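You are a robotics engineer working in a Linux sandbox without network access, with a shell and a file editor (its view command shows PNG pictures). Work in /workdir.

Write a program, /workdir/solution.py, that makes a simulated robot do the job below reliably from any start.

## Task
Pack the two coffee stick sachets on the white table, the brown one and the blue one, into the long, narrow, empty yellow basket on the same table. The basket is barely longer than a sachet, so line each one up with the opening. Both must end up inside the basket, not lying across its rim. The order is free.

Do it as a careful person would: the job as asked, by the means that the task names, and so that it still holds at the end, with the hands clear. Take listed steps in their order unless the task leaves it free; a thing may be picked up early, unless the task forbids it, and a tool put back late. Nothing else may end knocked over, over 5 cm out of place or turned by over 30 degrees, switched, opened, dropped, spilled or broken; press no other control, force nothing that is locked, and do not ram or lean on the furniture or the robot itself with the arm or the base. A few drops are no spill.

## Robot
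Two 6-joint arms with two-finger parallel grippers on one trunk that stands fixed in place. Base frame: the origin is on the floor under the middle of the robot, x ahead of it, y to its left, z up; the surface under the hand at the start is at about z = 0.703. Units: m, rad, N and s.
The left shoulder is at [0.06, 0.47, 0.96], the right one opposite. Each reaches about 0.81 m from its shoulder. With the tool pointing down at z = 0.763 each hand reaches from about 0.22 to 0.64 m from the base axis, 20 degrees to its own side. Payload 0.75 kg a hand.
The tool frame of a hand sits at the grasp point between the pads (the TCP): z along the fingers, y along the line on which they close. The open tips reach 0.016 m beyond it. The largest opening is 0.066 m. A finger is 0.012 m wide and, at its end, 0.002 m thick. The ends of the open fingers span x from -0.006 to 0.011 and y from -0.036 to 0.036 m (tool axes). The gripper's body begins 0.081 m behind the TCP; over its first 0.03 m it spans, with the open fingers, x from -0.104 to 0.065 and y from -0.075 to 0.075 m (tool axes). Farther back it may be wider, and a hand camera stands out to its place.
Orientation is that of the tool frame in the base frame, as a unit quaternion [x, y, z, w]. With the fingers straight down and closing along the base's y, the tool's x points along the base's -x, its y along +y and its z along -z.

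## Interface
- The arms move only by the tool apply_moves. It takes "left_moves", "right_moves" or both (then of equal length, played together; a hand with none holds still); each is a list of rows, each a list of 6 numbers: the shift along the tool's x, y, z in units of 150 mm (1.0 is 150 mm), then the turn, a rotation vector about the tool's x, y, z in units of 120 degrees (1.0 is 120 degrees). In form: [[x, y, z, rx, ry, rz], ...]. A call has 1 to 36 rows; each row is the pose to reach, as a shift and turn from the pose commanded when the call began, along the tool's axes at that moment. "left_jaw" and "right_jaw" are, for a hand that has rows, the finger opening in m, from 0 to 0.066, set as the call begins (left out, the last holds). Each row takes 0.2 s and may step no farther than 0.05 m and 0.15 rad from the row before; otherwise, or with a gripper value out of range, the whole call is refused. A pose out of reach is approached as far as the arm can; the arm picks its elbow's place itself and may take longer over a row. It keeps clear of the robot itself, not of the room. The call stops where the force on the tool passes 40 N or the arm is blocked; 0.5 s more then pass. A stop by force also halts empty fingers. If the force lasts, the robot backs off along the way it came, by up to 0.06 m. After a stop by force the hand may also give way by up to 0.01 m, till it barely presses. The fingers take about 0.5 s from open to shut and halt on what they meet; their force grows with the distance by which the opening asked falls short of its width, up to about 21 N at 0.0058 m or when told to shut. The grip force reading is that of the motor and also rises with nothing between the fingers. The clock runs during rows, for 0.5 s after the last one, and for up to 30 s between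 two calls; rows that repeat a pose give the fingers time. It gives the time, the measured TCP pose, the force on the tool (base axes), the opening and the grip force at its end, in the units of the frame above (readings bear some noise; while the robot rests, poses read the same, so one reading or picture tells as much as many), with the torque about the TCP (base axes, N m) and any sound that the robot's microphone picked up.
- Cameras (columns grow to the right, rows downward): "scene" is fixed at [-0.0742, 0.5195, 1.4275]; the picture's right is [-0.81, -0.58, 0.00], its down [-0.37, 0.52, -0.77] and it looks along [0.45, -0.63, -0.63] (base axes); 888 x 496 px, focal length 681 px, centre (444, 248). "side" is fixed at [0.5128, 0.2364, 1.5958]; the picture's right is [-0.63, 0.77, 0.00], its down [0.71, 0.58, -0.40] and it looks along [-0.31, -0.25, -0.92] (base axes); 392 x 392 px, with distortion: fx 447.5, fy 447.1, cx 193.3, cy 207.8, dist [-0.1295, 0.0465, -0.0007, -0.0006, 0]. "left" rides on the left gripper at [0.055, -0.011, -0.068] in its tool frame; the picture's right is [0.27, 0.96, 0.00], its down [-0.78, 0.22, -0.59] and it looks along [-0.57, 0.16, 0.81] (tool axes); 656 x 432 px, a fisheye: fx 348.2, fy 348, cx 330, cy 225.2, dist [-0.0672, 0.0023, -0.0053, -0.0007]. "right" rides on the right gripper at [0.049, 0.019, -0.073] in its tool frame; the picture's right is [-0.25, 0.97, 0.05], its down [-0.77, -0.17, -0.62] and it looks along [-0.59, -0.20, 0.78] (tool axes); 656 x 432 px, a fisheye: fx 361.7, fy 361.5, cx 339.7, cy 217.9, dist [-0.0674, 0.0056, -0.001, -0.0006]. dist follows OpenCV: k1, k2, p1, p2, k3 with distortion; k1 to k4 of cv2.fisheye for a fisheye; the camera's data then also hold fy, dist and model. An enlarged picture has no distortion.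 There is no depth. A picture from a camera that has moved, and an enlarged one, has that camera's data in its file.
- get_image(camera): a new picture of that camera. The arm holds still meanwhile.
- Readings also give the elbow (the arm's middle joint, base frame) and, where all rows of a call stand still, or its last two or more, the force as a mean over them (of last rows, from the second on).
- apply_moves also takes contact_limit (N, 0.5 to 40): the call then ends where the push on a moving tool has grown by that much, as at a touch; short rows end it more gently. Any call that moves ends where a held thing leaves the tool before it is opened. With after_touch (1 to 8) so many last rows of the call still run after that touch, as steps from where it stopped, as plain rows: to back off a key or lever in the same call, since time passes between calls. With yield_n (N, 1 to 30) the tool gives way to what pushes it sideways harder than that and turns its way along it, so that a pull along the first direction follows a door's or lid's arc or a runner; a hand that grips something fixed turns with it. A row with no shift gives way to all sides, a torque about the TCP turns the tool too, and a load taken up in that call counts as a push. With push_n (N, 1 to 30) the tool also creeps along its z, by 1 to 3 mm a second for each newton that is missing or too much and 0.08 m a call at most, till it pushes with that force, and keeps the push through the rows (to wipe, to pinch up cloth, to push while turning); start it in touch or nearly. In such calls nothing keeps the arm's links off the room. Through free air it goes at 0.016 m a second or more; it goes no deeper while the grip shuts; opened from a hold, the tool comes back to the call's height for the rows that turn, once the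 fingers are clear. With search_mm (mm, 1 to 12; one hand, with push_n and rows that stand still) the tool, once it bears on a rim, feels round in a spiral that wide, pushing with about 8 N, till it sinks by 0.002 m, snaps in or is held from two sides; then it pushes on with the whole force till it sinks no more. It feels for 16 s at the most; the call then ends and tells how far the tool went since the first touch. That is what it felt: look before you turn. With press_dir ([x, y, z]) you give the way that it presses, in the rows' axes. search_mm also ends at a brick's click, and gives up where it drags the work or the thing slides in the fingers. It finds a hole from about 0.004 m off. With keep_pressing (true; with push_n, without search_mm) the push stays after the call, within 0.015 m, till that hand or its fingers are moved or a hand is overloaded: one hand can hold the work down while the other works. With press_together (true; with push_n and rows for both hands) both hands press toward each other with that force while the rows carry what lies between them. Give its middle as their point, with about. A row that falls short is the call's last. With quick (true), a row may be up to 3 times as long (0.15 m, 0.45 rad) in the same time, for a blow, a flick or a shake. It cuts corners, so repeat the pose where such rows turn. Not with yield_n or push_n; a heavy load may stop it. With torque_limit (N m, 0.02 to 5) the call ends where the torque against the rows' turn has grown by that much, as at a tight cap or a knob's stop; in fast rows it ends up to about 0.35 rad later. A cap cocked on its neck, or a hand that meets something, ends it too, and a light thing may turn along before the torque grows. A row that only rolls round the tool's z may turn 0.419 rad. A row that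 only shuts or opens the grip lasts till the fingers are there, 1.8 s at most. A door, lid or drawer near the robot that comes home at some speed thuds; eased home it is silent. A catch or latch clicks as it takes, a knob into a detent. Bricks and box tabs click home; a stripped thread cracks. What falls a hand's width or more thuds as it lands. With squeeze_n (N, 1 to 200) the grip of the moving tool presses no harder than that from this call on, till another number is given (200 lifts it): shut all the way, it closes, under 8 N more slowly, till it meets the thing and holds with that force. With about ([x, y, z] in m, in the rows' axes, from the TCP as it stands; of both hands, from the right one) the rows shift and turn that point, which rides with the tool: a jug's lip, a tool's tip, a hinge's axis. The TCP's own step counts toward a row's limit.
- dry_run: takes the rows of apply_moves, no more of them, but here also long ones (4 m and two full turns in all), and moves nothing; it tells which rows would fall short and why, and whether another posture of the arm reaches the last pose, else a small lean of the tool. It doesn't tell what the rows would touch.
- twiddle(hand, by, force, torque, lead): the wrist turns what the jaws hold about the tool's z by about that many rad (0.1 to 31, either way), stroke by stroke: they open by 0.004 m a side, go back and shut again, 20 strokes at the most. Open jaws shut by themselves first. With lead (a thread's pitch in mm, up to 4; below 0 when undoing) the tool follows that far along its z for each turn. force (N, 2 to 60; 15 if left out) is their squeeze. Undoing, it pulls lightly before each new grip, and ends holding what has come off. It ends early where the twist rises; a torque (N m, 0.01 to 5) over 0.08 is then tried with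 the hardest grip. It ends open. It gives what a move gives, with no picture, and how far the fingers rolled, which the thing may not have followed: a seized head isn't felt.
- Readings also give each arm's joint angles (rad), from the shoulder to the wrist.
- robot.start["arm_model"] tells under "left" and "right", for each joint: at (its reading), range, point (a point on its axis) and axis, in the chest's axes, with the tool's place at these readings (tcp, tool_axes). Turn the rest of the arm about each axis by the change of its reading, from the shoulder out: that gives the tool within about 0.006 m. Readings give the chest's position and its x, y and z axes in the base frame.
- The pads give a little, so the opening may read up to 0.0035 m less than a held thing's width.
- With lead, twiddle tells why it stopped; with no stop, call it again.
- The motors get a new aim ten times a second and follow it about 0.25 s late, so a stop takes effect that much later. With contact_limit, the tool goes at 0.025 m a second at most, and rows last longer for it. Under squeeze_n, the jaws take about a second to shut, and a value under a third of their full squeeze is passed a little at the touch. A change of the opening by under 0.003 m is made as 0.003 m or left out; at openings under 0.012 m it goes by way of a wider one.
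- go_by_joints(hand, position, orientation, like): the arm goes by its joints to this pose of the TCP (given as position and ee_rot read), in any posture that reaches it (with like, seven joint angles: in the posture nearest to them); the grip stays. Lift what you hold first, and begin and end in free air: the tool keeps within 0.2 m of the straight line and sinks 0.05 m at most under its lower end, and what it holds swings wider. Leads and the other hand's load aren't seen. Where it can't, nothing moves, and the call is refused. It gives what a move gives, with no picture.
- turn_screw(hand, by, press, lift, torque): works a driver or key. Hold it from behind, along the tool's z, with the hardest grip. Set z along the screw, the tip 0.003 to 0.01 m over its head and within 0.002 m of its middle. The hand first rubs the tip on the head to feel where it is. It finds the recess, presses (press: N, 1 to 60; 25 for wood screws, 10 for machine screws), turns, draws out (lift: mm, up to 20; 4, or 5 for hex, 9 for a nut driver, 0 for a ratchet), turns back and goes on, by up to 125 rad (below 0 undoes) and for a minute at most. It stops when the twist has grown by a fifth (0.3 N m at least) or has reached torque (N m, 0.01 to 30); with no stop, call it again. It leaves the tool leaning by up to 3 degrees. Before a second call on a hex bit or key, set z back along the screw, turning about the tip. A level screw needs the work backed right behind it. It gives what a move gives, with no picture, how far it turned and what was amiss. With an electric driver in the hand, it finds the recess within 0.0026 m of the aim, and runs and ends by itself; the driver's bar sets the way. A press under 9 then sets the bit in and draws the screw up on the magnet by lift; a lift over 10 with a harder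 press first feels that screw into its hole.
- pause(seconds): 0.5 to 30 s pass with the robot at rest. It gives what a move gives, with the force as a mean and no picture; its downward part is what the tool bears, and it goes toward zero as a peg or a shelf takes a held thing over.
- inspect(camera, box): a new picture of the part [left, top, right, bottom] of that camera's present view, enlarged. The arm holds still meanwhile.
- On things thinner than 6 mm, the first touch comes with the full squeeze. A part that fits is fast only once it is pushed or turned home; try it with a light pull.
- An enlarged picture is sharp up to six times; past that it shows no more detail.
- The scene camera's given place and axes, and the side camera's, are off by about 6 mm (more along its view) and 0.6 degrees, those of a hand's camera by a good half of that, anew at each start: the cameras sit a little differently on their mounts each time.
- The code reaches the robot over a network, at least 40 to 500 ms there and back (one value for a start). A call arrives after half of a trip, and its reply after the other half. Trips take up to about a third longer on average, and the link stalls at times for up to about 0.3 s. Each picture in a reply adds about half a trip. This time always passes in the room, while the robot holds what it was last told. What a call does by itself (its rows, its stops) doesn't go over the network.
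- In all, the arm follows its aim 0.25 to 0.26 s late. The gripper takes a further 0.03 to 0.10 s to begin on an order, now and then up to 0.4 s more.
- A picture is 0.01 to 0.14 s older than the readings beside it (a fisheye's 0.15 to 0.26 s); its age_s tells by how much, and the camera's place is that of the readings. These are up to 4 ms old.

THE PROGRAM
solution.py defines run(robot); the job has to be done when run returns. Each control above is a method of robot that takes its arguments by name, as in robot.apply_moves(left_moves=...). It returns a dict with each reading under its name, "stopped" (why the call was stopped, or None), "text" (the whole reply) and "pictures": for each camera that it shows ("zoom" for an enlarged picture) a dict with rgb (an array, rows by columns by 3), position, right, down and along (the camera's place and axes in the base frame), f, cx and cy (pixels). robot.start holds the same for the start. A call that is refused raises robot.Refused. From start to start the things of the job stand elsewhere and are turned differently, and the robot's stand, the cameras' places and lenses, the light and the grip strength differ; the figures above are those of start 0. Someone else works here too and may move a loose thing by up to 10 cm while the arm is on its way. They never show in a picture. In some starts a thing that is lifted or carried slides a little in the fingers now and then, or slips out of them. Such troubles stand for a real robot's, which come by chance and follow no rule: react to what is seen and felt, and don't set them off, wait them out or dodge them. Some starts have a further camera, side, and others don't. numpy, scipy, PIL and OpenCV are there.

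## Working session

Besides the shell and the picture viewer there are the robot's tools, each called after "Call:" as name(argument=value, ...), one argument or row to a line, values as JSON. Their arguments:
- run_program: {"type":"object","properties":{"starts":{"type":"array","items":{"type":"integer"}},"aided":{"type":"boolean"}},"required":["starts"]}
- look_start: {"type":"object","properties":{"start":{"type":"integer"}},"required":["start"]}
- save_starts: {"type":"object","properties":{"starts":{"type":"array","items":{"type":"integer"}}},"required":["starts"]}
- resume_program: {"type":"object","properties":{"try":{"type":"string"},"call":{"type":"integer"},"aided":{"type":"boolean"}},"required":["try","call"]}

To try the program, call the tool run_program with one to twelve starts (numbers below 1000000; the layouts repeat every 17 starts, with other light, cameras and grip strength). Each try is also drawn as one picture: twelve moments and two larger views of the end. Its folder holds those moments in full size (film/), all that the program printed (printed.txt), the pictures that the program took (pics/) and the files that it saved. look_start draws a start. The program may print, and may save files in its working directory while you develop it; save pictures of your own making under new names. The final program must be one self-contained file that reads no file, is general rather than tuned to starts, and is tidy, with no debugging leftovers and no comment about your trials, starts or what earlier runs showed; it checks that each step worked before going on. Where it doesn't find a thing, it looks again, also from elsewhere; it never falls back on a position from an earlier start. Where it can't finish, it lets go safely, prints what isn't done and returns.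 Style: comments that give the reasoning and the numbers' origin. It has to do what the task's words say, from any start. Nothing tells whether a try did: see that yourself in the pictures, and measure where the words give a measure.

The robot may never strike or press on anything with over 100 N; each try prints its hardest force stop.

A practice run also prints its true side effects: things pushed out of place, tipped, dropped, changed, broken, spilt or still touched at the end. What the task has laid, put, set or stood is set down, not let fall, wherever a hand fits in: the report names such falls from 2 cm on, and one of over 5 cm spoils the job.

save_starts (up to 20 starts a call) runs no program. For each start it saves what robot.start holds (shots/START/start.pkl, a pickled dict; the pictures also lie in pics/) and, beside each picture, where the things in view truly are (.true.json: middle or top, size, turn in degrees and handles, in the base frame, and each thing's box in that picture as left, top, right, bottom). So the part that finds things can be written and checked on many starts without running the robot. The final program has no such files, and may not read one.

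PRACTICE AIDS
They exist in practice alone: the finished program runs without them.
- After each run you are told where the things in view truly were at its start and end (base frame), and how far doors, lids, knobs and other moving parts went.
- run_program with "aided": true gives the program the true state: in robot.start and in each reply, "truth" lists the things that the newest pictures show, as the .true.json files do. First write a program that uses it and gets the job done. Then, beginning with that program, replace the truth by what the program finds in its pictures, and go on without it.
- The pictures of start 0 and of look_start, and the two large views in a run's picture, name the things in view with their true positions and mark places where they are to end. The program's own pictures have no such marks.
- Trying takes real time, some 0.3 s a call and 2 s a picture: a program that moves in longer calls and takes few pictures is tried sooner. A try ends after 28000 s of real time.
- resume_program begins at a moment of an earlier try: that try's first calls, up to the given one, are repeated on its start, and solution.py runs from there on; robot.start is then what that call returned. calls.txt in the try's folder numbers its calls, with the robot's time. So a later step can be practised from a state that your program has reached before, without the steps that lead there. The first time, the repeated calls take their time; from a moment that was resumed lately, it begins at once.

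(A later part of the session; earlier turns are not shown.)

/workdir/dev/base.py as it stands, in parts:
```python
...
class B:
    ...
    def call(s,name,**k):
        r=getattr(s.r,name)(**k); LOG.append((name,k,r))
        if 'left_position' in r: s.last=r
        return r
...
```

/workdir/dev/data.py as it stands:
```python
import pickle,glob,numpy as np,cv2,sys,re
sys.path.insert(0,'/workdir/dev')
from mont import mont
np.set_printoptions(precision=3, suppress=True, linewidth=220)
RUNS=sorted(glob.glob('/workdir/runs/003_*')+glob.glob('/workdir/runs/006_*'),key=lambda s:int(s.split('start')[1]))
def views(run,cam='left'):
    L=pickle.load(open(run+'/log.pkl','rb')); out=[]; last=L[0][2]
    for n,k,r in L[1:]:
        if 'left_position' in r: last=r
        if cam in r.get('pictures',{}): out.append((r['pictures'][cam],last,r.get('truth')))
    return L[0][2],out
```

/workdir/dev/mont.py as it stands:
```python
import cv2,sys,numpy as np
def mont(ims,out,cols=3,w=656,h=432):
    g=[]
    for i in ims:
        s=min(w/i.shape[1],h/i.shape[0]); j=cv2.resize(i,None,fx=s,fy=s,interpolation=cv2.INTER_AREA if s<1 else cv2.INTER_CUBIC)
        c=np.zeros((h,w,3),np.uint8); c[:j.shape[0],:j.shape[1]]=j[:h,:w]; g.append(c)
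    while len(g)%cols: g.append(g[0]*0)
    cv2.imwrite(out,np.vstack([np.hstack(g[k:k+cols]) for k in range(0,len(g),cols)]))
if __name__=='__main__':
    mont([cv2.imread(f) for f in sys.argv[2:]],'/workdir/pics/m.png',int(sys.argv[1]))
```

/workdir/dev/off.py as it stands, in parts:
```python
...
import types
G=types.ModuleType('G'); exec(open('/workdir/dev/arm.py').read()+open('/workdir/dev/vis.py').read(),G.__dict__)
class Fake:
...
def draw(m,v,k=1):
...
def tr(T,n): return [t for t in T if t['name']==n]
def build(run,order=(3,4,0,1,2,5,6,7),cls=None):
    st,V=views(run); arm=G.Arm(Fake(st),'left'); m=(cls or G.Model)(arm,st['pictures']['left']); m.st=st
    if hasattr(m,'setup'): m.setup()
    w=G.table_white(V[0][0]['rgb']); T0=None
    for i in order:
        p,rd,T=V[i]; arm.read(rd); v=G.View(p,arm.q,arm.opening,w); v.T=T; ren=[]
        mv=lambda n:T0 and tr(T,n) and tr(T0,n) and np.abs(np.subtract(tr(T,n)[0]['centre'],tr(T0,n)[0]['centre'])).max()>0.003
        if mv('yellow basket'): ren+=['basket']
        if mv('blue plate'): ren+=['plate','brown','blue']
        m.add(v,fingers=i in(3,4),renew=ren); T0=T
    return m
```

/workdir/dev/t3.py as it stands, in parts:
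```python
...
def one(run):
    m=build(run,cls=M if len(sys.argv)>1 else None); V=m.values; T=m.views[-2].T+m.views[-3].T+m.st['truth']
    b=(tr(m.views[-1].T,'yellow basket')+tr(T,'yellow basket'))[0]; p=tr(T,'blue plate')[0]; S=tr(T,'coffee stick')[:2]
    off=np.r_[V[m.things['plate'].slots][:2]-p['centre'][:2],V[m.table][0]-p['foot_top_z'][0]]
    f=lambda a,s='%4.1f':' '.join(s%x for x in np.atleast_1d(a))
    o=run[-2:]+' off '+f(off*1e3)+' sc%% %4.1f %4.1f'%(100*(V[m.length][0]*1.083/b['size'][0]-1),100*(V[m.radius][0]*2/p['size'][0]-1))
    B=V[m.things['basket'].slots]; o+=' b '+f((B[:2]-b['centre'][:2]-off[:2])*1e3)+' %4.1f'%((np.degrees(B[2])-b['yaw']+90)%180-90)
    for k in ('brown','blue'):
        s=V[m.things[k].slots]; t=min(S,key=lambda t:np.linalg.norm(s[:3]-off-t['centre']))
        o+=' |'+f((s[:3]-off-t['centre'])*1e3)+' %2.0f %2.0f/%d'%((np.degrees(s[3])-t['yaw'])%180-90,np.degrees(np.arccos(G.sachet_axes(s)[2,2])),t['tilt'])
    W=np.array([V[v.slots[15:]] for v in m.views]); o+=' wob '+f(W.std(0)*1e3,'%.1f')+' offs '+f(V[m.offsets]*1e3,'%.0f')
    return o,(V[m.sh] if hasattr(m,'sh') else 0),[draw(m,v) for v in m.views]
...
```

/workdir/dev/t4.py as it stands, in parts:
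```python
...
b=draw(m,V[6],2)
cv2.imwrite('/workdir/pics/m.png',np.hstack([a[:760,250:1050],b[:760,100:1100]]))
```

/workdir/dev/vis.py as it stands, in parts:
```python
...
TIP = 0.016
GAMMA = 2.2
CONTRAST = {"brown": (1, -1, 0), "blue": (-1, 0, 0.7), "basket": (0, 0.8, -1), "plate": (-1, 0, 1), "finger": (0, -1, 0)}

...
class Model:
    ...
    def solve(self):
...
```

```bash
cd /workdir/dev && export OMP_NUM_THREADS=1 OPENBLAS_NUM_THREADS=1 && sed -i 's/^GAMMA = 2.2/GAMMA = 1.0/; s/"brown": (1, -1, 0)/"brown": (1, -1.2, 0.2)/' vis.py && python t3.py 1 | cut -c1-100
python - <<'E'
from data import *
for run in RUNS:
    st,V=views(run); o=[]
    for n in ('yellow basket','blue plate'):
        last=None
        for i,T in enumerate([st['truth']]+[v[2] for v in V]):
            t=[t for t in T if t['name']==n]
            if t:
                c=(*t[0]['centre'][:2],t[0]['yaw'])
                if last and np.abs(np.subtract(c,last)[:2]).max()>.003: o.append((n,i-1,last,c))
                last=c
    if o: print(run[-2:],o)
E
```

```text
t0 off -1.1 -1.1 -0.5 sc% -1.7 -0.1 b  0.2  0.3 -0.0 |-0.8  0.2  2.2  0 10/10 |-0.1  0.3  1.0 -1  6/
t6 off  1.0  2.7 12.3 sc% -1.6 -0.2 b -7.2  2.7 -0.2 |-1.0  0.7 -3.7 -1  7/12 |-0.5  0.8 -3.6  1  2/
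11 off  7.4 -1.9  4.4 sc% -1.8 -0.6 b  0.2  0.2 -0.8 | 0.6  0.1 -2.4  0  7/6 |-0.6  0.2 -3.9 -1  0/6
19 off  4.9  4.9 -10.6 sc% -1.4 -1.7 b  2.1  1.4 -88.7 |-0.5 -0.3 10.5 -0  4/6 |-1.0  0.3  8.6 -1  7
20 off -6.3 -10.6  1.9 sc% -1.5 -1.0 b -1.3  0.6  0.1 |-0.9 -0.3  1.7 -1  8/6 |-0.9 -0.3  1.8 -0  4/
21 off  9.8  4.5  4.6 sc% -1.4 -0.2 b  4.0  1.1  1.3 |-0.4 -0.2 -1.1  1  5/5 |-0.7  0.4 -1.9  1  7/5
22 off  9.2  2.0  2.4 sc% -1.7 -0.5 b  1.8  0.4  0.2 | 0.0 -0.1 -1.1 -1 18/20 | 0.0  0.3 -0.6  0  1/
24 off  3.1  3.5 -1.7 sc% -2.5 -1.1 b -0.1  0.5 -0.5 |-0.3 -0.0  0.9  0  6/7 |-0.1  0.0  0.5  0  5/7
25 off -5.1 -6.4 -1.7 sc% -2.1 -1.1 b -2.3  0.1 -0.7 | 0.7 -0.6  0.1 -1  8/6 |-0.1  0.1 -0.8 -1  3/6
26 off  9.9  8.0  0.9 sc% -1.6  0.1 b  2.2  0.9  0.7 | 0.1 -0.1  2.3  1 12/6 |-0.3 -0.0  0.9  1  7/3
29 off  5.7  7.2 -2.7 sc% -0.7  0.2 b  3.0 -0.2  0.9 | 0.3  0.8 -1.2  1 20/24 | 0.2  1.0 -3.9  2 23/
30 off -5.1 -4.8  5.3 sc% -0.8 -0.1 b -0.3  0.3 -0.5 | 0.6  0.1 -0.4  0  9/6 | 1.0  4.5 -7.0 -1 55/6
31 off  7.5  1.3  0.4 sc% -1.3  0.0 b  0.1 -0.7 -0.5 |-0.7 -0.3  1.5 -1  8/5 |-0.4  0.4  0.4 -0  5/5
33 off  5.4  3.7 -5.1 sc% -0.2  1.1 b  3.8  1.0  0.6 | 0.4 -0.7  1.5  2  5/6 |-0.3  0.2 -0.5 -0 10/6
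[0.174 0.054 0.029 1.094 0.634 0.513 0.106 0.189 0.074] [0.002 0.006 0.001 0.092 0.114 0.027 0.039 0
t6 [('yellow basket', 7, (0.441, -0.005, -2.0), (0.376, 0.016, -2.0))]
20 [('yellow basket', 7, (0.399, -0.049, 178.0), (0.316, -0.033, 177.0))]
21 [('yellow basket', 7, (0.44, 0.058, 12.0), (0.376, 0.011, 12.0))]
32 [('yellow basket', 6, (0.505, -0.058, -166.0), (0.532, -0.014, -165.0)), ('blue plate', 7, (0.441, 0.115, 169.0), (0.412, 0.144, 148.0))]
33 [('yellow basket', 7, (0.471, 0.022, 20.0), (0.418, 0.042, 19.0))]
```

```bash
cd /workdir/dev && mkdir -p old && cp arm.py vis.py off.py old/ && cat > arm.py <<'E'
"""Pack the brown and the blue coffee sachet into the yellow basket.

The basket leaves a sachet about 3 mm at each end, while the hand's true pose
is off from its reading by up to a centimetre and several degrees. So all is
measured with the left hand's own camera, which sees the fingertips, the sachet
and the basket in one picture:

  Arm    moves an arm in straight lines and makes up for its joints' friction,
  View   finds coloured regions and their edges in one picture,
  Model  fits the things' outlines and the hand's errors to all views at once,
  Job    picks, inserts and checks, and looks again before each step.

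Units are m, rad and N. Places are in the base frame unless said otherwise.
"""
import cv2
import numpy as np
from scipy import ndimage
from scipy.spatial.transform import Rotation

UP = np.array([0.0, 0.0, 1.0])


class Setback(Exception):
    """A step did not work; the job backs off, looks again and goes on from what it sees."""


def unit(vectors):
    return vectors / np.linalg.norm(vectors, axis=-1, keepdims=True)


def turn(vector):
    return cv2.Rodrigues(np.asarray(vector, float))[0]


def turn_vector(matrix):
    return Rotation.from_matrix(matrix).as_rotvec()


def hand_axes(yaw, pitch=0.0, roll=0.0):
    """Axes with z down and x at this yaw; pitch raises x, and roll swings z to the left."""
    return turn([0, 0, yaw]) @ np.diag([1.0, -1.0, -1.0]) @ turn([0, pitch, 0]) @ turn([roll, 0, 0])


class Arm:
    """One arm. p, R and q are the TCP's place, the tool's axes and the joint angles as read.

    A joint comes to rest short of its command by a sag plus a play whose sign is that of
    its last motion. Both are learnt while moving, and each command leads by their sum.
    """

    JOINTS = [0, 1, 3, 4, 5, 6]  # the third of the seven listed joints has no range
    # First guess of the play: friction over stiffness, about a centimetre at the tool in all.
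    PLAY = np.array([0.003, 0.016, 0.007, 0.009, 0.005, 0.006])

    def __init__(self, robot, side):
        self.robot, self.side = robot, side
        model = robot.start["arm_model"][side]
        chest, axes = np.array(robot.start["chest position"]), np.array(robot.start["chest axes"])
        self.zero = np.array(model["at"])[self.JOINTS]
        # The robot keeps 0.035 rad off the ends of a range; the rest is room for the lead.
        self.low, self.high = (np.array(model["range"])[self.JOINTS] + [0.07, -0.07]).T
        self.points = np.array(model["point"])[self.JOINTS] @ axes + chest
        self.axes = unit(np.array(model["axis"])[self.JOINTS] @ axes)
        self.tcp = np.array(model["tcp"]) @ axes + chest
        self.tool = turn(turn_vector((np.array(model["tool_axes"]) @ axes).T))
        self.read(robot.start)
        self.command = self.q.copy()
        self.lag = np.stack([np.zeros(6), self.PLAY], 1)  # sag and play of each joint
        self.lag_cov = np.array([np.diag([play, play / 2]) ** 2 for play in self.PLAY])

    def forward(self, q):
        """The TCP's place, the tool's axes and the Jacobian at these joint angles."""
        R, shift, axes, points = np.eye(3), np.zeros(3), [], []
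        for axis, point, angle in zip(self.axes, self.points, q - self.zero):
            axes.append(R @ axis)
            points.append(R @ point + shift)
            step = turn(axis * angle)
            R, shift = R @ step, shift + R @ (point - step @ point)
        p, axes = R @ self.tcp + shift, np.array(axes)
        return p, R @ self.tool, np.vstack([np.cross(axes, p - points).T, axes.T])

    def inverse(self, p, R, q):
        """Joint angles near q for this pose, by damped Newton steps."""
        for _ in range(30):
            at, axes, jacobian = self.forward(q)
            miss = np.r_[p - at, turn_vector(R @ axes.T)]
            if np.abs(miss).max() < 1e-6:
                break
            step = np.linalg.solve(jacobian.T @ jacobian + 1e-5 * np.eye(6), jacobian.T @ miss)
            q = q + np.clip(step, -0.3, 0.3)
        return q

    def path(self, p, R, step=0.025, unwind=False):
        """Joint angles along the straight way to a pose, or None if it is out of reach.

        The last joint lacks about 0.3 rad of a full turn, so half of that is forgiven.
        With unwind, which needs free air, it may roll the long way round.
        """
        swing = turn_vector(R @ self.R.T)
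        count = int(max(np.linalg.norm(p - self.p) / step, np.linalg.norm(swing) / 0.12)) + 1
        parts, path = np.linspace(0, 1, count + 1), [self.q]
        for part in parts[1:]:
            path.append(self.inverse(self.p + part * (p - self.p), turn(part * swing) @ self.R, path[-1]))
        path = np.array(path)
        if unwind:
            path[:, 5] -= parts * 2 * np.pi * np.round(path[-1, 5] / (2 * np.pi))
        allowed = np.clip(path, np.minimum(self.low, self.q), np.maximum(self.high, self.q))
        excess = np.abs(path - allowed).max(0)
        straight_wrist = path[1:, 4].min() < min(0.2, self.q[4])  # there its two roll axes fall together
        short = np.linalg.norm(self.forward(path[-1])[0] - p) > 0.001
        return None if excess[:5].any() or excess[5] > 0.2 or straight_wrist or short else allowed

    def read(self, reply):
        self.p = np.array(reply[self.side + "_position"])
        self.R = Rotation.from_quat(reply[self.side + "_ee_rot"]).as_matrix()
        self.opening = reply[self.side + "_gripper_width"]
        # The joint readings are rounded more coarsely than the pose, so the pose refines them.
        self.q = self.inverse(self.p, self.R, np.array(reply[self.side + "_joint angles"])[self.JOINTS])

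    def send(self, commands, **options):
        """Play commanded joint angles as rows, 36 to a call."""
        for first in range(0, len(commands), 36):
            batch = commands[first:first + 36]
            p0, R0, _ = self.forward(self.command)
            rows = [np.r_[R0.T @ (p - p0) / 0.15, turn_vector(R0.T @ R) / np.radians(120)].tolist()
                    for p, R, _ in map(self.forward, batch)]
            try:
                reply = self.robot.apply_moves(**{self.side + "_moves": rows}, **options)
            except self.robot.Refused as refusal:
                raise Setback(f"a move was refused ({refusal})") from refusal
            self.read(reply)
            if reply["stopped"]:
                # The next rows count from where the arm stopped, so the sag is learnt anew.
                self.command = self.q.copy()
                self.lag_cov[:, 0, 0] += self.PLAY ** 2
                raise Setback(f"a move was stopped ({reply['stopped']})")
            self.command = batch[-1]

    def move(self, p, R, step=0.025, unwind=False, may_touch=False):
        """Go straight to a pose, step metres a row. A touch must not be mistaken for friction."""
        path = self.path(p, R, step, unwind)
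        if path is None:
            raise Setback("a pose is out of the arm's reach")
        commands, lead = [self.command], self.command - self.q
        way, turned_at = np.zeros(6), self.q
        for a, b in zip(path, path[1:]):
            # A joint with under 0.6 mrad to go (0.3 mm at the tool) is left where it sticks.
            now = np.where(np.abs(b - a) * (len(path) - 1) > 0.0006, np.sign(b - a), way)
            way, turned_at = now, np.where(now != way, a, turned_at)
            lead = np.where(way != 0, self.lag[:, 0] + way * self.lag[:, 1], lead)
            # The first row only takes up the play, so that all joints set off together.
            for goal in [a + lead, b + lead] if len(commands) == 1 else [b + lead]:
                change = self.forward(commands[-1])[2] @ (goal - commands[-1])
                rows = int(max(np.linalg.norm(change[:3]) / 0.045, np.linalg.norm(change[3:]) / 0.135)) + 1
                commands += list(np.linspace(commands[-1], goal, rows + 1)[1:])  # 90 % of a row's limits
        # The last row is repeated: the arm and the pictures are each a quarter second late.
        self.send(commands[1:] + commands[-1:])
        if not may_touch:
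            self.learn(way, way * (self.q - turned_at), np.linalg.norm((self.q - path[0])[:5]))

    def learn(self, way, progress, travel):
        """One Kalman step for each joint's sag and play, which drift as the posture changes."""
        for j, (play, cov) in enumerate(zip(self.PLAY, self.lag_cov)):
            cov += np.diag([0.8 * play, 0.2 * play]) ** 2 * (min(travel, 1.0) + 0.02)
            if way[j]:
                signs = np.array([1.0, way[j]])
                surprise = self.command[j] - self.q[j] - signs @ self.lag[j]
                if progress[j] < 0.0005:  # still stuck, so it needs more lead than it has
                    surprise += way[j] * 0.15 * play
                gain = cov @ signs / (signs @ cov @ signs + 0.001 ** 2)
                self.lag[j] += gain * surprise
                cov -= np.outer(gain, signs @ cov)
        # The bounds keep a blocked arm from learning to push ever harder.
        self.lag = np.clip(self.lag, np.outer(self.PLAY, [-5, 0]), np.outer(self.PLAY, [5, 3]))

    def grip(self, opening, **options):
        """Set the fingers while the arm holds still; four rows cover the gripper's delay."""
        self.send([self.command] * 4, **{self.side + "_jaw": float(opening)}, **options)
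E
python - <<'E'
from data import *
for run in RUNS[:8]:
    D=[d for d in pickle.load(open(run+'/dbg.pkl','rb')) if d['side']=='left']
    a=np.array([d['lag'] for d in D]); print(run[-2:],np.abs(a[:,:,0]).max(0)*1e3,a[-1,:,1]*1e3)
import glob
for f in sorted(glob.glob('/workdir/shots/*/start.pkl'))[:22]:
    s=pickle.load(open(f,'rb')); 
    from scipy.spatial.transform import Rotation
    R=Rotation.from_quat(s['left_ee_rot']).as_matrix(); p=s['pictures']['left']
    print(f.split('/')[-2],np.array(s['left_position']),np.array(s['right_position']),R.T@(p['position']-np.array(s['left_position'])),R.T@p['along'],round(p['f']),round(p['cy']))
E
```

```text
t0 [ 4.475 17.428  8.005 28.99  10.724 23.396] [ 3.208 20.446 10.089  2.208  4.183  2.491]
t6 [ 2.188 21.928 11.756  9.793  9.589  4.786] [ 2.613 25.549 11.315  0.     4.71   0.471]
11 [ 1.904 15.665  7.016  8.888  8.795  5.626] [ 3.696 23.404  5.379  0.531  3.756  2.479]
19 [ 2.761 19.345 13.727  7.136 12.563  5.35 ] [ 3.276 24.665  7.295  2.099  5.248  4.669]
20 [ 3.941 21.275 11.792 12.067 13.01   7.151] [ 2.091 22.993  8.083  0.856  4.245  1.658]
21 [ 4.067 21.32   8.233 15.477  7.725 14.663] [ 3.05  21.069  8.234  3.763  3.761  6.279]
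22 [ 1.795 22.209 11.681 11.412 10.915  8.821] [ 2.602 23.391  7.002  1.128  3.653  2.779]
24 [ 3.037 23.576 17.325  9.833  9.811  6.952] [ 2.564 22.172  2.496  2.704  4.646  4.772]
0 [0.422 0.352 0.971] [ 0.352 -0.028  0.977] [ 0.055 -0.008 -0.068] [-0.567  0.157  0.809] 348 225
1 [0.328 0.261 1.069] [ 0.354 -0.005  0.983] [ 0.053 -0.017 -0.068] [-0.531  0.139  0.836] 370 207
10 [0.314 0.166 1.074] [ 0.284 -0.059  1.076] [ 0.05  -0.009 -0.07 ] [-0.63  0.2   0.75] 347 219
1000 [0.431 0.401 0.99 ] [ 0.29  -0.012  1.05 ] [ 0.053 -0.011 -0.071] [-0.608  0.161  0.778] 375 209
1001 [0.367 0.201 1.002] [ 0.341 -0.097  1.006] [ 0.05  -0.009 -0.069] [-0.556  0.159  0.815] 324 213
1002 [0.465 0.357 0.971] [ 0.29  -0.008  1.057] [ 0.047 -0.011 -0.068] [-0.544  0.206  0.813] 362 213
1003 [0.336 0.25  1.064] [ 0.35  -0.046  0.995] [ 0.048 -0.016 -0.067] [-0.624  0.173  0.762] 344 214
1004 [0.318 0.321 1.035] [ 0.353 -0.031  0.993] [ 0.048 -0.015 -0.069] [-0.558  0.216  0.801] 356 217
11 [0.417 0.237 0.989] [ 0.35  -0.054  0.993] [ 0.052 -0.007 -0.072] [-0.644  0.134  0.754] 369 216
12 [0.41  0.322 1.014] [ 0.29  -0.021  1.068] [ 0.046 -0.016 -0.07 ] [-0.579  0.112  0.808] 370 225
13 [0.391 0.427 1.021] [0.287 0.026 0.93 ] [ 0.047 -0.014 -0.068] [-0.654  0.117  0.748] 351 223
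14 [0.357 0.431 1.033] [0.289 0.005 0.936] [ 0.053 -0.011 -0.07 ] [-0.51   0.204  0.836] 349 229
15 [0.406 0.231 0.994] [ 0.337 -0.111  0.998] [ 0.054 -0.015 -0.071] [-0.514  0.175  0.84 ] 370 221
16 [0.431 0.325 1.062] [ 0.288 -0.004  0.947] [ 0.049 -0.011 -0.071] [-0.617  0.229  0.753] 358 210
17 [0.345 0.309 0.992] [ 0.289 -0.021  1.054] [ 0.05  -0.006 -0.068] [-0.575  0.155  0.804] 362 228
18 [0.39  0.415 0.997] [ 0.288 -0.034  1.042] [ 0.054 -0.015 -0.068] [-0.524  0.096  0.847] 364 214
19 [0.315 0.163 1.045] [ 0.344 -0.081  1.005] [ 0.051 -0.01  -0.069] [-0.605  0.225  0.764] 361 229
2 [0.373 0.19  0.986] [ 0.28  -0.074  1.039] [ 0.049 -0.012 -0.069] [-0.597  0.183  0.781] 382 209
20 [0.386 0.218 1.022] [ 0.28  -0.078  1.044] [ 0.051 -0.015 -0.068] [-0.605  0.173  0.777] 346 214
21 [0.361 0.371 1.042] [ 0.354 -0.002  0.952] [ 0.051 -0.012 -0.07 ] [-0.626  0.152  0.765] 332 211
22 [0.35  0.281 1.026] [ 0.29  -0.01   1.056] [ 0.051 -0.012 -0.071] [-0.518  0.102  0.849] 344 212
23 [0.326 0.263 1.065] [ 0.351 -0.042  0.98 ] [ 0.047 -0.014 -0.072] [-0.566  0.179  0.805] 370 217
```

```bash
cd /workdir/dev && cat > vis.py <<'E'


# The things' proportions as the camera sees them, in sachet lengths. They come in
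# matching sizes, and the length itself is measured at each start.
SACHET = np.array([1.0, 0.174, 0.058])
SACHET_BEVEL = 0.026
BASKET = np.array([1.094, 0.634, 0.513])  # outside
BASKET_CORNER, BASKET_FOOT = 0.106, 0.07  # radii of its upright edges and of its foot
PLATE_RIM = 0.19  # height of the plate's outline, in radii; the plate serves as a landmark
SACHETS = ("brown", "blue")

# The middle between the fingertips in the tool frame. The fingers toe in, so they pinch here.
PINCH = np.array([0.0033, 0.0, 0.016])

# Weights of red, green and blue under which each thing stands out from what is behind it.
CONTRAST = {"brown": (1, -1.2, 0.2), "blue": (-1, 0, 0.7), "basket": (0, 0.8, -1),
            "plate": (-1, 0, 1), "finger": (0, -1, 0)}


def ring(count):
    angles = (np.arange(count) + 0.5) * 2 * np.pi / count
    return np.stack([np.cos(angles), np.sin(angles), np.zeros(count)], 1)


def sachet_points():
    """Corners of a bevelled box of unit length, about its middle."""
    ball = np.vstack([ring(8) * np.cos(a) + UP * np.sin(a) for a in np.radians([-67.5, -22.5, 22.5, 67.5])])
    ball /= np.abs(ball).max(0)
    return np.sign(ball) * (SACHET / 2 - SACHET_BEVEL) + ball * SACHET_BEVEL


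def basket_points():
    """Two rings on the basket's rounded foot and one on its rim, about the middle of its base."""
    around = ring(24) / np.cos(np.pi / 24)
    wall = np.sign(around) * (BASKET / 2 - BASKET_CORNER) + around * BASKET_CORNER
    foot = [wall + BASKET_FOOT * (up * UP - inset * around) for inset, up in ((0.55, 0.06), (0.06, 0.55))]
    return np.vstack(foot + [wall + BASKET[2] * UP])


SACHET_POINTS, BASKET_POINTS = sachet_points(), basket_points()


def sachet_axes(values):
    """A sachet's length, width and thickness axes, from its x, y, z, yaw, pitch and roll."""
    return Rotation.from_euler("ZYX", values[3:6]).as_matrix()


def sachet_shape(values):
    return values[:3] + values[6] * SACHET_POINTS @ sachet_axes(values).T


def basket_shape(values):
    x, y, yaw, table, length = values
    return [x, y, table] + length * BASKET_POINTS @ turn(yaw * UP).T


def plate_shape(values):
    x, y, radius, table = values
    return [x, y, table + PLATE_RIM * radius] + radius * ring(90)


def finger_points(side, opening, heights):
    """Corners of a finger at these heights over its tip, in the tool frame.

    It is a wedge; the tip's size and the faces' slopes are read off the hand camera's pictures.
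    """
    return np.array([PINCH + [x, side * (opening / 2 + y), -h] for h in heights
                     for x in (0.005 + 0.2 * h, -0.005 - 0.37 * h) for y in (0.0015 + 0.447 * h, 0.1 * h)])


def outline(points):
    """The outline of convex points seen from the origin: its edges' ends, as indices, and outward normals."""
    middle = unit(unit(points).mean(0))
    across = unit(np.cross(middle, [0.0, 1.0, 0.0]))
    flat = points @ np.stack([across, np.cross(middle, across)], 1) / np.maximum(points @ middle, 1e-4)[:, None]
    first = cv2.convexHull((1000 * flat).astype(np.float32), returnPoints=False).ravel()
    second = np.roll(first, -1)
    normals = unit(np.cross(points[first], points[second]) + 1e-15)
    return first, second, normals * -np.sign(normals @ middle)[:, None]


def grow(mask, pixels):
    disc = cv2.getStructuringElement(cv2.MORPH_ELLIPSE, (2 * pixels + 1,) * 2)
    return cv2.dilate(mask.astype(np.uint8), disc) > 0


def despeckle(mask):
    return cv2.morphologyEx(mask.astype(np.uint8), cv2.MORPH_OPEN, np.ones((3, 3))) > 0


def blobs(mask, least):
    """The connected parts of a mask with at least so many pixels, the largest first."""
    _, labels, stats, _ = cv2.connectedComponentsWithStats(mask.astype(np.uint8))
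    areas = stats[:, cv2.CC_STAT_AREA]
    return [labels == k for k in 1 + np.argsort(-areas[1:]) if areas[k] >= least]


def table_white(rgb):
    """The camera's colour cast: the warmest common hue among bright pixels (the plate is cooler)."""
    pixels = cv2.blur(rgb, (3, 3))[::3, ::3].reshape(-1, 3) + 1.0
    pixels = pixels[pixels.max(1) < 253]
    pixels = pixels[pixels.min(1) > 0.6 * np.percentile(pixels.min(1), 97)]
    cool = np.log(pixels[:, 2] / pixels[:, 0])
    counts, bins = np.histogram(cool, 70, (-0.35, 0.35))
    counts = ndimage.gaussian_filter1d(counts.astype(float), 1.0)
    peak = np.flatnonzero((counts == ndimage.maximum_filter1d(counts, 7)) & (counts >= 0.4 * counts.max()))[0]
    white = np.median(pixels[np.argsort(np.abs(cool - bins[peak:peak + 2].mean()))[:500]], axis=0)
    return white / white.mean()


class View:
    """One picture of the hand's fisheye camera, with the joint angles and the opening it was taken at."""

    def __init__(self, picture, q, opening, white):
        self.q, self.opening = q, opening
        self.centre = np.array([picture["cx"], picture["cy"]])
        self.focal = np.array([picture["f"], picture.get("fy", picture["f"])])
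        self.angles = np.linspace(0, 1.5, 600)  # the lens as a table: angle off the axis against radius
        self.radii = self.angles * np.polyval(np.r_[1, picture["dist"]][::-1], self.angles ** 2)
        self.image = cv2.GaussianBlur((picture["rgb"] / white).astype(np.float32), (0, 0), 0.8)
        red, green, blue = cv2.split(self.image)
        total = red + green + blue
        self.light = total / np.percentile(total, 95)  # 1 is the lit table
        # Hue as the excess of red and of blue over green; the added 60 calms the grain in the dark.
        r, b = (red - green) / (total + 60), (blue - green) / (total + 60)
        # The wide limits take in glare and shade; a true region also has some vivid pixels.
        self.masks = {"brown": (r > 0.035) & (b > -1.3 * r) & (b < 0.1 * r),
                      "blue": (b - r > 0.15) & (r < -0.06),
                      "basket": (b < -0.05) & (r > -0.07 * b) & (r < -0.6 * b),
                      "plate": (b - r > 0.022) & (self.light > 0.3)}
        self.vivid = {"brown": r > 0.07, "blue": b - r > 0.2, "basket": b < -0.15, "plate": self.masks["plate"]}
        self.grey = np.hypot(r, b) < 0.05
        rows, columns = np.indices(red.shape)
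        # Edges mean nothing at the frame, or outside the lens's circle about 1 rad off the axis.
        self.hidden = np.hypot(columns - self.centre[0], rows - self.centre[1]) > 0.96 * self.focal[0]
        self.hidden[:4] = self.hidden[-4:] = self.hidden[:, :4] = self.hidden[:, -4:] = True
        self.found = {}  # each thing's region
        self.sightings = []  # thing, rays to its edge points, their outward directions
        self.fitted = set()  # the things whose outline matches their edges
        self.slots, self.terms = None, []  # this view's unknowns and equations in the model

    def rays(self, pixels):
        flat = (pixels - self.centre) / self.focal
        radius = np.linalg.norm(flat, axis=1) + 1e-12
        angle = np.interp(radius, self.radii, self.angles)
        return np.column_stack([flat * (np.sin(angle) / radius)[:, None], np.cos(angle)])

    def pixels(self, points):
        aside = np.linalg.norm(points[:, :2], axis=1) + 1e-12
        radius = np.interp(np.arctan2(aside, points[:, 2]), self.angles, self.radii)
        return points[:, :2] * (radius / aside)[:, None] * self.focal + self.centre

    def cover(self, points):
        """The pixels that a convex body covers; the lens bends its edges, so each is drawn in pieces."""
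        first, second, _ = outline(points)
        border = self.pixels(np.vstack([np.linspace(a, b, 8) for a, b in zip(points[first], points[second])]))
        blank = np.zeros(self.light.shape, np.uint8)
        return cv2.fillPoly(blank, [np.round(border * 16).astype(np.int32)], 1, shift=4) > 0

    def edges(self, mask, kind, hidden):
        """Rays to a region's outer edge, to a fraction of a pixel, and their outward directions."""
        contours = cv2.findContours(mask.astype(np.uint8), cv2.RETR_EXTERNAL, cv2.CHAIN_APPROX_NONE)[0]
        spots = np.vstack(contours)[:, 0]
        rays = self.rays(spots)
        # All the things are convex: what lies over 4 px inside the hull is print, glare or a cover.
        spots = spots[(rays @ outline(rays)[2].T).max(1) * self.focal[0] > -4]
        spots = spots[~hidden[spots[:, 1], spots[:, 0]]][::3]
        soft = cv2.GaussianBlur(mask.astype(np.float32), (0, 0), 2.0)
        inward = [cv2.Sobel(soft, -1, *axis)[spots[:, 1], spots[:, 0]] for axis in ((1, 0), (0, 1))]
        out = unit(1e-9 - np.stack(inward, 1))
        # The true edge is where the thing's colour falls off fastest, whatever the mask's limits.
        steps = np.arange(-3.5, 3.6, 0.5)
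        lines = spots[:, None] + steps[:, None] * out[:, None]
        colour = self.image @ np.float32(CONTRAST[kind])
        fall = -np.diff(ndimage.map_coordinates(colour, lines.T[::-1], order=1, mode="nearest").T)
        sharp = fall.max(1) > (1.2 if kind == "plate" else 2.0)  # grey levels a step; shadows are softer
        fall, spots, out = fall[sharp], spots[sharp], out[sharp]
        weight = np.maximum(fall - fall.max(1, keepdims=True) / 2, 0)
        spots = spots + out * (weight @ (steps[1:] - 0.25) / weight.sum(1))[:, None]
        rays = self.rays(spots)
        return rays, unit(self.rays(spots + out) - rays)


class Thing:
    """A thing for as long as it stays put: shape(values[slots]) are its corners.

    They are in the tool frame if it rides with the hand, and else in the base frame.
    """

    def __init__(self, kind, slots, shape, in_hand=False):
        self.kind, self.slots, self.shape, self.in_hand = kind, np.asarray(slots, int), shape, in_hand


class Model:
    """A least-squares fit, to the edges in all views, of the things' poses and the hand's errors.

    Each unknown has a slot in one vector, an expected value and a spread. A thing that has
    moved gets new slots, so the older views still count for the sizes and the hand's errors.
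    """

    def __init__(self, arm, picture):
        """The picture, taken at the arm's present reading, tells how the camera sits on the hand."""
        self.arm = arm
        self.values, self.expected, self.spread = np.zeros((3, 0))
        self.mount_place = arm.R.T @ (picture["position"] - arm.p)
        camera_axes = np.stack([picture[axis] for axis in ("right", "down", "along")], 1)
        self.mount_axes = turn(turn_vector(arm.R.T @ camera_axes))
        # These spreads follow the robot's data: the mount is off by about 4 mm and 0.35 degrees,
        # and the hand by 2 to 6 degrees, shared among six joints and a turn of the tool.
        self.mount = self.unknowns(np.zeros(6), [0.004] * 3 + [0.006] * 3)
        self.offsets = self.unknowns(np.zeros(9), [0.01, 0.015, 0.015] + [0.04] * 3 + [0.03] * 3)
        # Rough first values of the table's height, the sachets' length and the plate's radius.
        self.table_slot, self.length_slot, self.radius_slot = self.unknowns([0.703, 0.12, 0.088], [0.02, 0.01, 0.01])
        self.views, self.things, self.held = [], {}, None

    @property
    def table(self):
        return self.values[self.table_slot]

    @property
    def length(self):
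        return self.values[self.length_slot]

    @property
    def rim(self):
        return self.table + BASKET[2] * self.length

    def pose(self, kind):
        """Place and axes of a sachet's middle (in the tool frame if it is held), or of the basket's base."""
        values = self.values[self.things[kind].slots]
        if kind == "basket":
            return np.r_[values[:2], self.table], turn(values[2] * UP)
        return values[:3], sachet_axes(values)

    def corners(self, thing):
        return thing.shape(self.values[thing.slots])

    def unknowns(self, expected, spread):
        slots = len(self.values) + np.arange(len(expected))
        self.values, self.expected = np.r_[self.values, expected], np.r_[self.expected, expected]
        self.spread = np.r_[self.spread, spread]
        return slots

    # -- the hand and its camera; a view's slots are mount (6), joints (6), tool (3), wobble (6)

    def hand(self, q, errors=None):
        """The tool's true pose at these joint readings, by default with the newest view's errors."""
        errors = self.values[self.views[-1].slots] if errors is None else errors
        p, R, _ = self.arm.forward(q + errors[6:12])
        return p + errors[15:18], turn(errors[18:]) @ R @ turn(errors[12:15])

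    def reading_for(self, p, R):
        """The reading at which the tool truly has this pose; the errors are small, so three rounds do."""
        path = self.arm.path(p, R, unwind=True)
        q = self.arm.q if path is None else path[-1]
        for _ in range(3):
            (read_p, read_R, _), (true_p, true_R) = self.arm.forward(q), self.hand(q)
            reading = read_p + p - true_p, R @ true_R.T @ read_R
            q = self.arm.inverse(*reading, q)
        return reading

    def camera(self, view, in_hand=False, errors=None):
        errors = self.values[view.slots] if errors is None else errors
        place, axes = self.mount_place + errors[:3], turn(errors[3:6]) @ self.mount_axes
        if in_hand:
            return place, axes
        p, R = self.hand(view.q, errors)
        return p + R @ place, R @ axes

    def seen_from(self, view, thing):
        place, axes = self.camera(view, thing.in_hand)
        return (self.corners(thing) - place) @ axes

    def cover(self, view, thing):
        return view.cover(self.seen_from(view, thing))

    def on_level(self, view, mask, height=0.02):
        """x and y at which the rays through a region meet the level so high over the table."""
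        place, axes = self.camera(view)
        rays = view.rays(np.argwhere(mask)[::3, ::-1]) @ axes.T
        reach = (self.table + height - place[2]) / np.minimum(rays[:, 2], -0.05)
        return (place + rays * reach[:, None])[:, :2].astype(np.float32)

    # -- the fit

    def misses(self, view, thing, rays, out):
        """How many pixels each edge point lies outside the outline, with the normal and the spot it is held to."""
        points = self.seen_from(view, thing)
        first, second, normals = outline(points)
        beyond = rays @ normals.T
        # A point may only belong to an edge that faces roughly its own way (within 53 degrees).
        edge = np.argmax(beyond - 10 * np.maximum(0.6 - out @ normals.T, 0), axis=1)
        a, b = (np.linalg.norm(np.cross(points[end[edge]], rays), axis=1) for end in (first, second))
        blend, rows = np.zeros((len(rays), len(points))), np.arange(len(rays))
        blend[rows, first[edge]], blend[rows, second[edge]] = b / (a + b), a / (a + b)
        return beyond[rows, edge] * view.focal[0], normals[edge], blend

    def nudged_cameras(self, view, in_hand=False):
        errors = self.values[view.slots]
        return [self.camera(view, in_hand, errors + nudge) for nudge in 1e-5 * np.eye(len(errors))]

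    def slopes(self, view, thing, rays, out, cameras=()):
        """The misses and their derivatives by the nudged cameras' unknowns and the thing's own."""
        miss, normals, blend = self.misses(view, thing, rays, out)
        own = self.values[thing.slots]
        place, axes = self.camera(view, thing.in_hand)
        spots = blend @ thing.shape(own)
        now = (spots - place) @ axes
        nudged = [(spots - p) @ R for p, R in cameras]
        nudged += [(blend @ thing.shape(own + nudge) - place) @ axes for nudge in 1e-5 * np.eye(len(own))]
        slopes = np.einsum("kij,ij->ik", now - np.array(nudged), normals / np.linalg.norm(now, axis=1)[:, None])
        return miss, slopes * view.focal[0] / 1e-5

    def linearise(self, view, tolerance):
        """Set up a view's normal equations; points that miss by over the tolerance (px) hardly count."""
        cameras = {in_hand: self.nudged_cameras(view, in_hand) for in_hand in (False, True)}
        view.terms = []
        for thing, rays, out in view.sightings:
            miss, slopes = self.slopes(view, thing, rays, out, cameras[thing.in_hand])
            weight = 1 / (1 + (miss / tolerance) ** 2) ** 2 / 2.0 ** 2  # neighbours err together: 2 px each
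            # Blur and sheen move a whole outline in or out by up to a pixel; that mean is taken out.
            mean = weight @ slopes / (weight.sum() + 1 / (1.0 if thing.kind in SACHETS else 0.5) ** 2)
            weighted = (slopes - mean).T * weight
            slots = np.r_[view.slots, thing.slots]
            view.terms.append((slots, weighted @ slopes, weighted @ miss, self.values[slots]))

    def equations(self):
        matrix, pull = np.diag(self.spread ** -2.0), (self.values - self.expected) / self.spread ** 2
        for view in self.views:
            for slots, block, slope, linearised_at in view.terms:
                matrix[np.ix_(slots, slots)] += block
                pull[slots] += slope + block @ (self.values[slots] - linearised_at)
        return matrix, pull

    def solve(self):
        """Gauss-Newton steps with a narrowing tolerance. Old views keep their equations, to save time."""
        for tolerance in (40, 25, 15, 10, 6, 4, 3, 2.5, 2.5):
            self.linearise(self.views[-1], tolerance)
            for view in self.views[-5:-1]:
                self.linearise(view, min(tolerance, 6))
            self.values = self.values - np.linalg.solve(*self.equations())

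    def has_moved(self, view, thing, rays, out):
        """Whether more than stray edge points lie outside the outline by over three times its uncertainty."""
        miss, slopes = self.slopes(view, thing, rays, out, self.nudged_cameras(view))
        slots = np.r_[view.slots, thing.slots]
        cov = np.linalg.solve(self.equations()[0], np.eye(len(self.values))[:, slots])[slots]
        doubt = np.sqrt(np.einsum("ij,jk,ik->i", slopes, cov, slopes))
        return (miss > 3 * doubt + 2).sum() > 3 + 0.04 * len(miss)

    def new_sachet(self, kind, pose, spread, in_hand=False):
        return Thing(kind, np.r_[self.unknowns(pose, spread), self.length_slot], sachet_shape, in_hand)

    def new_thing(self, view, kind, hidden, rays, out):
        """Place a thing from one view: fit it alone from four headings and keep the best cover of its region."""
        mask = view.found[kind]
        (x, y), (a, b), angle = cv2.minAreaRect(self.on_level(view, mask, 0.045 if kind == "basket" else 0.02))
        yaw = (np.radians(angle) + (a > b) * np.pi / 2) % np.pi - np.pi / 2
        if kind == "plate":
            slots = self.unknowns([x, y], [0.05, 0.05])
            thing, heading = Thing(kind, np.r_[slots, self.radius_slot, self.table_slot], plate_shape), None
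        elif kind == "basket":
            slots = self.unknowns([x, y, yaw], [0.05, 0.05, 0.5])
            thing, heading = Thing(kind, np.r_[slots, self.table_slot, self.length_slot], basket_shape), slots[2]
        else:
            # On the plate or the table a sachet lies low and nearly flat; at the basket it may not.
            loose = "basket" in view.found and (grow(mask, 4) & view.found["basket"]).sum() > 200
            height, spread = (0.03, [0.03, 0.5, 0.4, 0.2]) if loose else (0.015, [0.008, 0.5, 0.1, 0.12])
            slots = self.unknowns([x, y, self.table + height, yaw, 0, 0], [0.04, 0.04] + spread)
            thing, heading = Thing(kind, np.r_[slots, self.length_slot], sachet_shape), slots[3]
        guess, results = self.values[slots], []
        for eighth in range(1 if heading is None else 4):
            self.values[slots] = guess + (slots == heading) * eighth * np.pi / 4
            for tolerance in (60, 40, 30, 20, 15, 10, 10):
                miss, slopes = self.slopes(view, thing, rays, out)
                slopes = slopes[:, :len(slots)]
                weighted = slopes.T / (1 + (miss / tolerance) ** 2) ** 2
                damping = np.diag((tolerance / self.spread[slots]) ** 2)
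                self.values[slots] -= np.linalg.solve(weighted @ slopes + damping, weighted @ miss)
            cover = self.cover(view, thing)
            results.append(((mask & ~cover).sum() + (cover & ~mask & ~hidden).sum() / 2, self.values[slots]))
        self.values[slots] = min(results, key=lambda result: result[0])[1]
        level = np.r_[slots[:2], slots[slots == heading]]
        self.expected[level] = self.values[level]
        return thing

    def take(self, kind, pose):
        """Enter a sachet as held at about this pose in the tool frame.

        The fingers centre it and line it up, but it can slide and swing between them.
        """
        x, _, z, _, pitch, roll = pose[:6]
        slots = self.unknowns([x, 0, z, 0, pitch, roll], [0.015, 0.001, 0.01, 0.04, 0.2, 0.08])
        self.things[kind] = Thing(kind, np.r_[slots, self.length_slot], sachet_shape, in_hand=True)
        self.held = kind

    def let_go(self):
        self.things.pop(self.held, None)
        self.held = None

    # -- finding things in a view

    @staticmethod
    def finger(side, opening, length):
        return Thing("finger", [], lambda _: finger_points(side, opening, (0, length)), in_hand=True)

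    def sight_fingers(self, view):
        """The dark fingertips against a light ground tell how the camera truly sits on the hand."""
        dark = despeckle(view.grey & (view.light < 0.4))
        for side in (-1, 1):
            near = grow(self.cover(view, self.finger(side, view.opening, 0.015)), 30)  # 30 px are 8 mm there
            for part in blobs(dark & near, 200)[:1]:
                rays, out = view.edges(part, "finger", grow(~near, 4))
                view.sightings.append((self.finger(side, view.opening, 0.05), rays, out))

    def region(self, view, kind, mask, least, span, ground=None):
        """The largest fitting blob of a mask, with all others that make up at most this span with it."""
        region, spots = None, np.zeros((0, 2), np.float32)
        for part in blobs(mask, least):
            own = self.on_level(view, part)
            x, y = np.median(own, axis=0)
            # Only what the left arm can reach on the table counts; a like basket stands on the shelf.
            if not (0.22 < x < 0.64 and -0.2 < y < 0.42) or view.vivid[kind][part].mean() < 0.15:
                continue
            if ground is not None:
                around = grow(part, 7) & ~grow(part, 3) & ~view.hidden
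                if (around & ground).sum() <= 0.6 * around.sum():
                    continue
            if np.all(np.sort(cv2.minAreaRect(np.vstack([spots, own]))[1]) < span):
                region, spots = part if region is None else region | part, np.vstack([spots, own])
        if region is not None:
            view.found[kind] = region

    def find_regions(self, view, sachets):
        masks = view.masks
        hand = np.any([self.cover(view, self.finger(side, view.opening, 0.08)) for side in (-1, 1)], 0)
        view.hidden |= grow(hand, 7)
        if self.held:
            expected = self.cover(view, self.things[self.held])
            parts = [part for part in blobs(masks[self.held] & ~hand, 100) if (part & expected).any()]
            if parts:
                view.found[self.held] = np.any(parts, 0)
        # The spans allow for perspective: a rim seen from close by looks up to twice its size.
        self.region(view, "basket", despeckle(masks["basket"] & ~hand), 600, (0.22, 0.34))
        self.region(view, "plate", despeckle(masks["plate"] & ~hand), 1500, (0.23, 0.25))
        # A sachet lies on something light or yellow, unlike the clutter on the floor.
        ground = (view.grey & (view.light > 0.3)) | np.any(list(masks.values()), 0)
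        for kind in sachets:
            if kind != self.held:
                self.region(view, kind, masks[kind] & ~hand, 25, (0.065, 0.24), ground)

    def add(self, view, sachets=SACHETS, fingers=False):
        """Find the things in a new view, note which have moved, and fit everything again."""
        # Each view has a wobble of its own: the hand's error changes a little with posture and load.
        wobble = self.unknowns(np.zeros(6), [0.001] * 3 + [0.008] * 3)
        view.slots = np.r_[self.mount, self.offsets, wobble]
        self.views.append(view)
        if fingers:
            self.sight_fingers(view)
            self.solve()
        self.find_regions(view, sachets)
        # Front to back: the held sachet, or the one that shows more, hides the edges of what follows.
        area = {kind: view.found[kind].sum() for kind in SACHETS if kind in view.found}
        order = sorted(area, key=lambda kind: (kind != self.held, -area[kind]))
        hidden = view.hidden
        for kind in order + [kind for kind in ("basket", "plate") if kind in view.found]:
            mask = view.found[kind] & ~hidden if kind == "plate" else view.found[kind]
            # Slivers, as of a sachet under the other one, give no pose.
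            least = 0.35 * area[order[0]] if kind in area and not self.held else 0
            rays, out = view.edges(mask, kind, grow(hidden, 1)) if mask.sum() > max(least, 400) else ([], [])
            if len(rays) >= 20:
                if kind == self.held:
                    self.take(kind, self.values[self.things[kind].slots])
                elif kind not in self.things or self.has_moved(view, self.things[kind], rays, out):
                    self.things[kind] = self.new_thing(view, kind, hidden, rays, out)
                view.sightings.append((self.things[kind], rays, out))
            hidden = hidden | grow(view.found[kind], 4)
        self.solve()
        view.fitted = {thing.kind for thing, rays, out in view.sightings
                       if len(rays) and np.median(np.abs(self.misses(view, thing, rays, out)[0])) < 2.0}
E
python - <<'E'
import re
s=open('/workdir/dev/vis.py').read()
s=re.sub(r"    def new_sachet.*?\n\n","",s,flags=re.S,count=1)
open('/workdir/dev/vis.py','w').write(s)
s=open('/workdir/dev/off.py').read()
s=s[:s.index("        mv=lambda")]+"""        old=dict(m.things); m.add(v,fingers=i in(3,4)); m.ren+=['%d%s'%(i,k[:2]) for k in old if old[k] is not m.things[k]]+['%d!%s'%(i,t.kind[:2]) for t,_,_ in v.sightings if t.kind not in v.fitted]
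    return m
"""
s=s.replace("m.st=st","m.st=st; m.ren=[]").replace("order=(3,4,0,1,2,5,6,7)","order=(0,3,4,1,2,5,6,7)")
open('/workdir/dev/off.py','w').write(s)
E
cat > t3.py <<'E'
from off import *
from multiprocessing import Pool
def one(run):
    m=build(run); V=m.values; T=m.views[-1].T+m.views[-2].T+m.views[-3].T+m.st['truth']
    b=tr(T,'yellow basket')[0]; p=tr(T,'blue plate')[0]; S=tr(T,'coffee stick')[:2]
    off=np.r_[V[m.things['plate'].slots][:2]-p['centre'][:2],m.table-p['foot_top_z'][0]]
    f=lambda a,s='%4.1f':' '.join(s%x for x in np.atleast_1d(a))
    o=run[-2:]+' off '+f(off*1e3)+' sc%% %4.1f %4.1f'%(100*(m.length*G.BASKET[0]/b['size'][0]-1),100*(V[m.radius_slot]*2/p['size'][0]-1))
    B=V[m.things['basket'].slots]; o+=' b '+f((B[:2]-b['centre'][:2]-off[:2])*1e3)+' %4.1f'%((np.degrees(B[2])-b['yaw']+90)%180-90)
    for k in ('brown','blue'):
        if k not in m.things: o+=' | none'; continue
        s=V[m.things[k].slots]; t=min(S,key=lambda t:np.linalg.norm(s[:3]-off-t['centre']))
        o+=' |'+f((s[:3]-off-t['centre'])*1e3)+' %2.0f %2.0f/%d'%((np.degrees(s[3])-t['yaw'])%180-90,np.degrees(np.arccos(G.sachet_axes(s)[2,2])),t['tilt'])
    return o+' '+' '.join(m.ren),[draw(m,v) for v in m.views]
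with Pool(2) as P: R=P.map(one,RUNS)
for r in R: print(r[0])
pickle.dump([r[1] for r in R],open('/tmp/ims.pkl','wb'))
E
export OMP_NUM_THREADS=1 OPENBLAS_NUM_THREADS=1; time python t3.py
```

```text
t0 off -1.7 -1.1 -0.2 sc% -1.0  0.1 b  0.1  0.5 -0.2 |-0.7  0.2  0.9  0  9/10 |-0.3  0.5 -0.6 -1  8/5 
t6 off  1.9  4.7  4.7 sc% -1.6 -0.7 b  1.8  0.5  1.9 |-65.2 10.2 21.9 -61 14/0 |-0.4  0.6 -0.3  1  1/0 3pl 3!br 2ba 5ba 6ba 7br 7ba 7!br
11 off  7.1 -0.5  2.3 sc% -0.8 -0.4 b -0.0 -0.2 -0.8 | 0.6 -0.2 -0.2  0  7/6 | none 
19 off  5.5  5.5  0.9 sc% -1.2 -1.1 b  2.4  1.3  0.8 | 0.8 -0.5  0.4  0  5/6 |-0.3  0.1 -0.7  0  5/6 4ba 4!ba 1ba 1!ba 2ba
20 off -6.8 -10.3  3.7 sc% -1.0 -0.8 b -1.5  0.2  0.1 |-0.6 -0.4  0.4 -1  8/6 |-0.7 -0.4  0.3 -0  2/4 7ba
21 off  7.6  5.9  0.4 sc% -0.8 -0.5 b  5.2  0.8  1.4 |-0.2 -0.2  0.0  1  3/5 |-0.6  0.9  0.3  1  8/5 7ba 7!bl
22 off  8.8  3.7  0.7 sc% -1.0 -0.5 b  2.4  0.3  0.3 | 0.2 -0.2 -0.2 -1 19/20 | 0.0  0.1  0.2  0  3/7 
24 off  3.5  3.6 -2.7 sc% -1.5 -1.0 b  0.1  0.6 -0.6 |-0.3  0.0  0.6  1  6/7 |-0.3  0.1  0.1  0  4/7 
25 off -5.0 -6.6 -3.1 sc% -1.1 -1.0 b -2.4  0.2 -0.7 |-231.0 -11.7 -8.0 -35  4/6 | 0.1  0.1 -0.2 -2  1/6 7br
26 off  9.6  7.9 -1.0 sc% -0.5  0.2 b  1.7  0.7  0.4 | 0.2 -0.0  1.8  0 13/6 |-0.5  0.2 -0.2  1  3/3 
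29 off  5.9  7.7 -4.4 sc%  0.2 -0.0 b  2.9 -0.5  0.9 | 0.3  0.7 -0.2  1 20/24 | 0.0  0.3 -0.9  2  4/6 
30 off -4.6 -4.6  4.7 sc% -0.5 -0.0 b -0.3 -0.1 -0.3 | 6.7  7.2 -10.1 -23 17/6 | none 0!br 5br 6br
31 off  7.6  1.3  1.9 sc% -0.5 -0.1 b -0.0 -0.5 -0.6 |-0.6 -0.2  0.7 -1  5/5 |-0.4  0.3 -0.3 -0  4/5 
32 off -7.6 -8.4  5.6 sc% -0.5 -0.5 b -3.4 -0.1 -1.2 |-2.1  1.2 -1.8 -0  8/14 |-2.1  1.6 -0.9 -1  3/0 6ba 7br 7bl 7pl
33 off  5.5  4.3 -5.3 sc%  0.6  1.2 b  3.5  0.6  0.5 | 0.6 -1.0  1.8  2  5/6 | none 7ba
real	0m19.234s
user	0m34.930s
sys	0m0.378s
```

```bash
cd /workdir/dev && cat > t5.py <<'E'
from off import *
ims=[]
cache={}
def masks(v):
    im=(np.clip(v.image,0,255)[...,::-1]*0.35).astype(np.uint8)
    for k,c in (('plate',(90,90,90)),('basket',(0,110,110)),('brown',(0,0,120)),('blue',(120,0,0))):
        im[v.masks[k]]=c
        if k in v.found: im[v.found[k]]=np.array(c)*2
    return im
for a in sys.argv[1:]:
    s,i=a.split(':'); run=[r for r in RUNS if r.endswith('start'+s)][0]
    order=(0,3,4,1,2,5,6,7); m=build(run,order[:order.index(int(i))+1]); v=m.views[-1]
    ims+=[draw(m,v),masks(v)]; print(a,{k:x.sum() for k,x in v.found.items()})
mont(ims,'/workdir/pics/m.png',4,480,316)
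E
python t5.py 6:0 6:3 6:7 25:7 30:0 30:5 33:3 19:4
```

```text
6:0 {'basket': np.int64(21015), 'plate': np.int64(25125), 'brown': np.int64(2571), 'blue': np.int64(1074)}
6:3 {'basket': np.int64(28334), 'plate': np.int64(64417), 'brown': np.int64(6943), 'blue': np.int64(3768)}
6:7 {'basket': np.int64(25235), 'plate': np.int64(33725), 'brown': np.int64(3960), 'blue': np.int64(2065)}
25:7 {'brown': np.int64(588)}
30:0 {'basket': np.int64(12175), 'plate': np.int64(21875), 'brown': np.int64(3008), 'blue': np.int64(392)}
30:5 {'basket': np.int64(8264), 'plate': np.int64(54059), 'brown': np.int64(10526)}
33:3 {'basket': np.int64(18109), 'plate': np.int64(30457), 'brown': np.int64(7903)}
19:4 {'basket': np.int64(27029), 'plate': np.int64(46038), 'brown': np.int64(10981), 'blue': np.int64(3964)}
```

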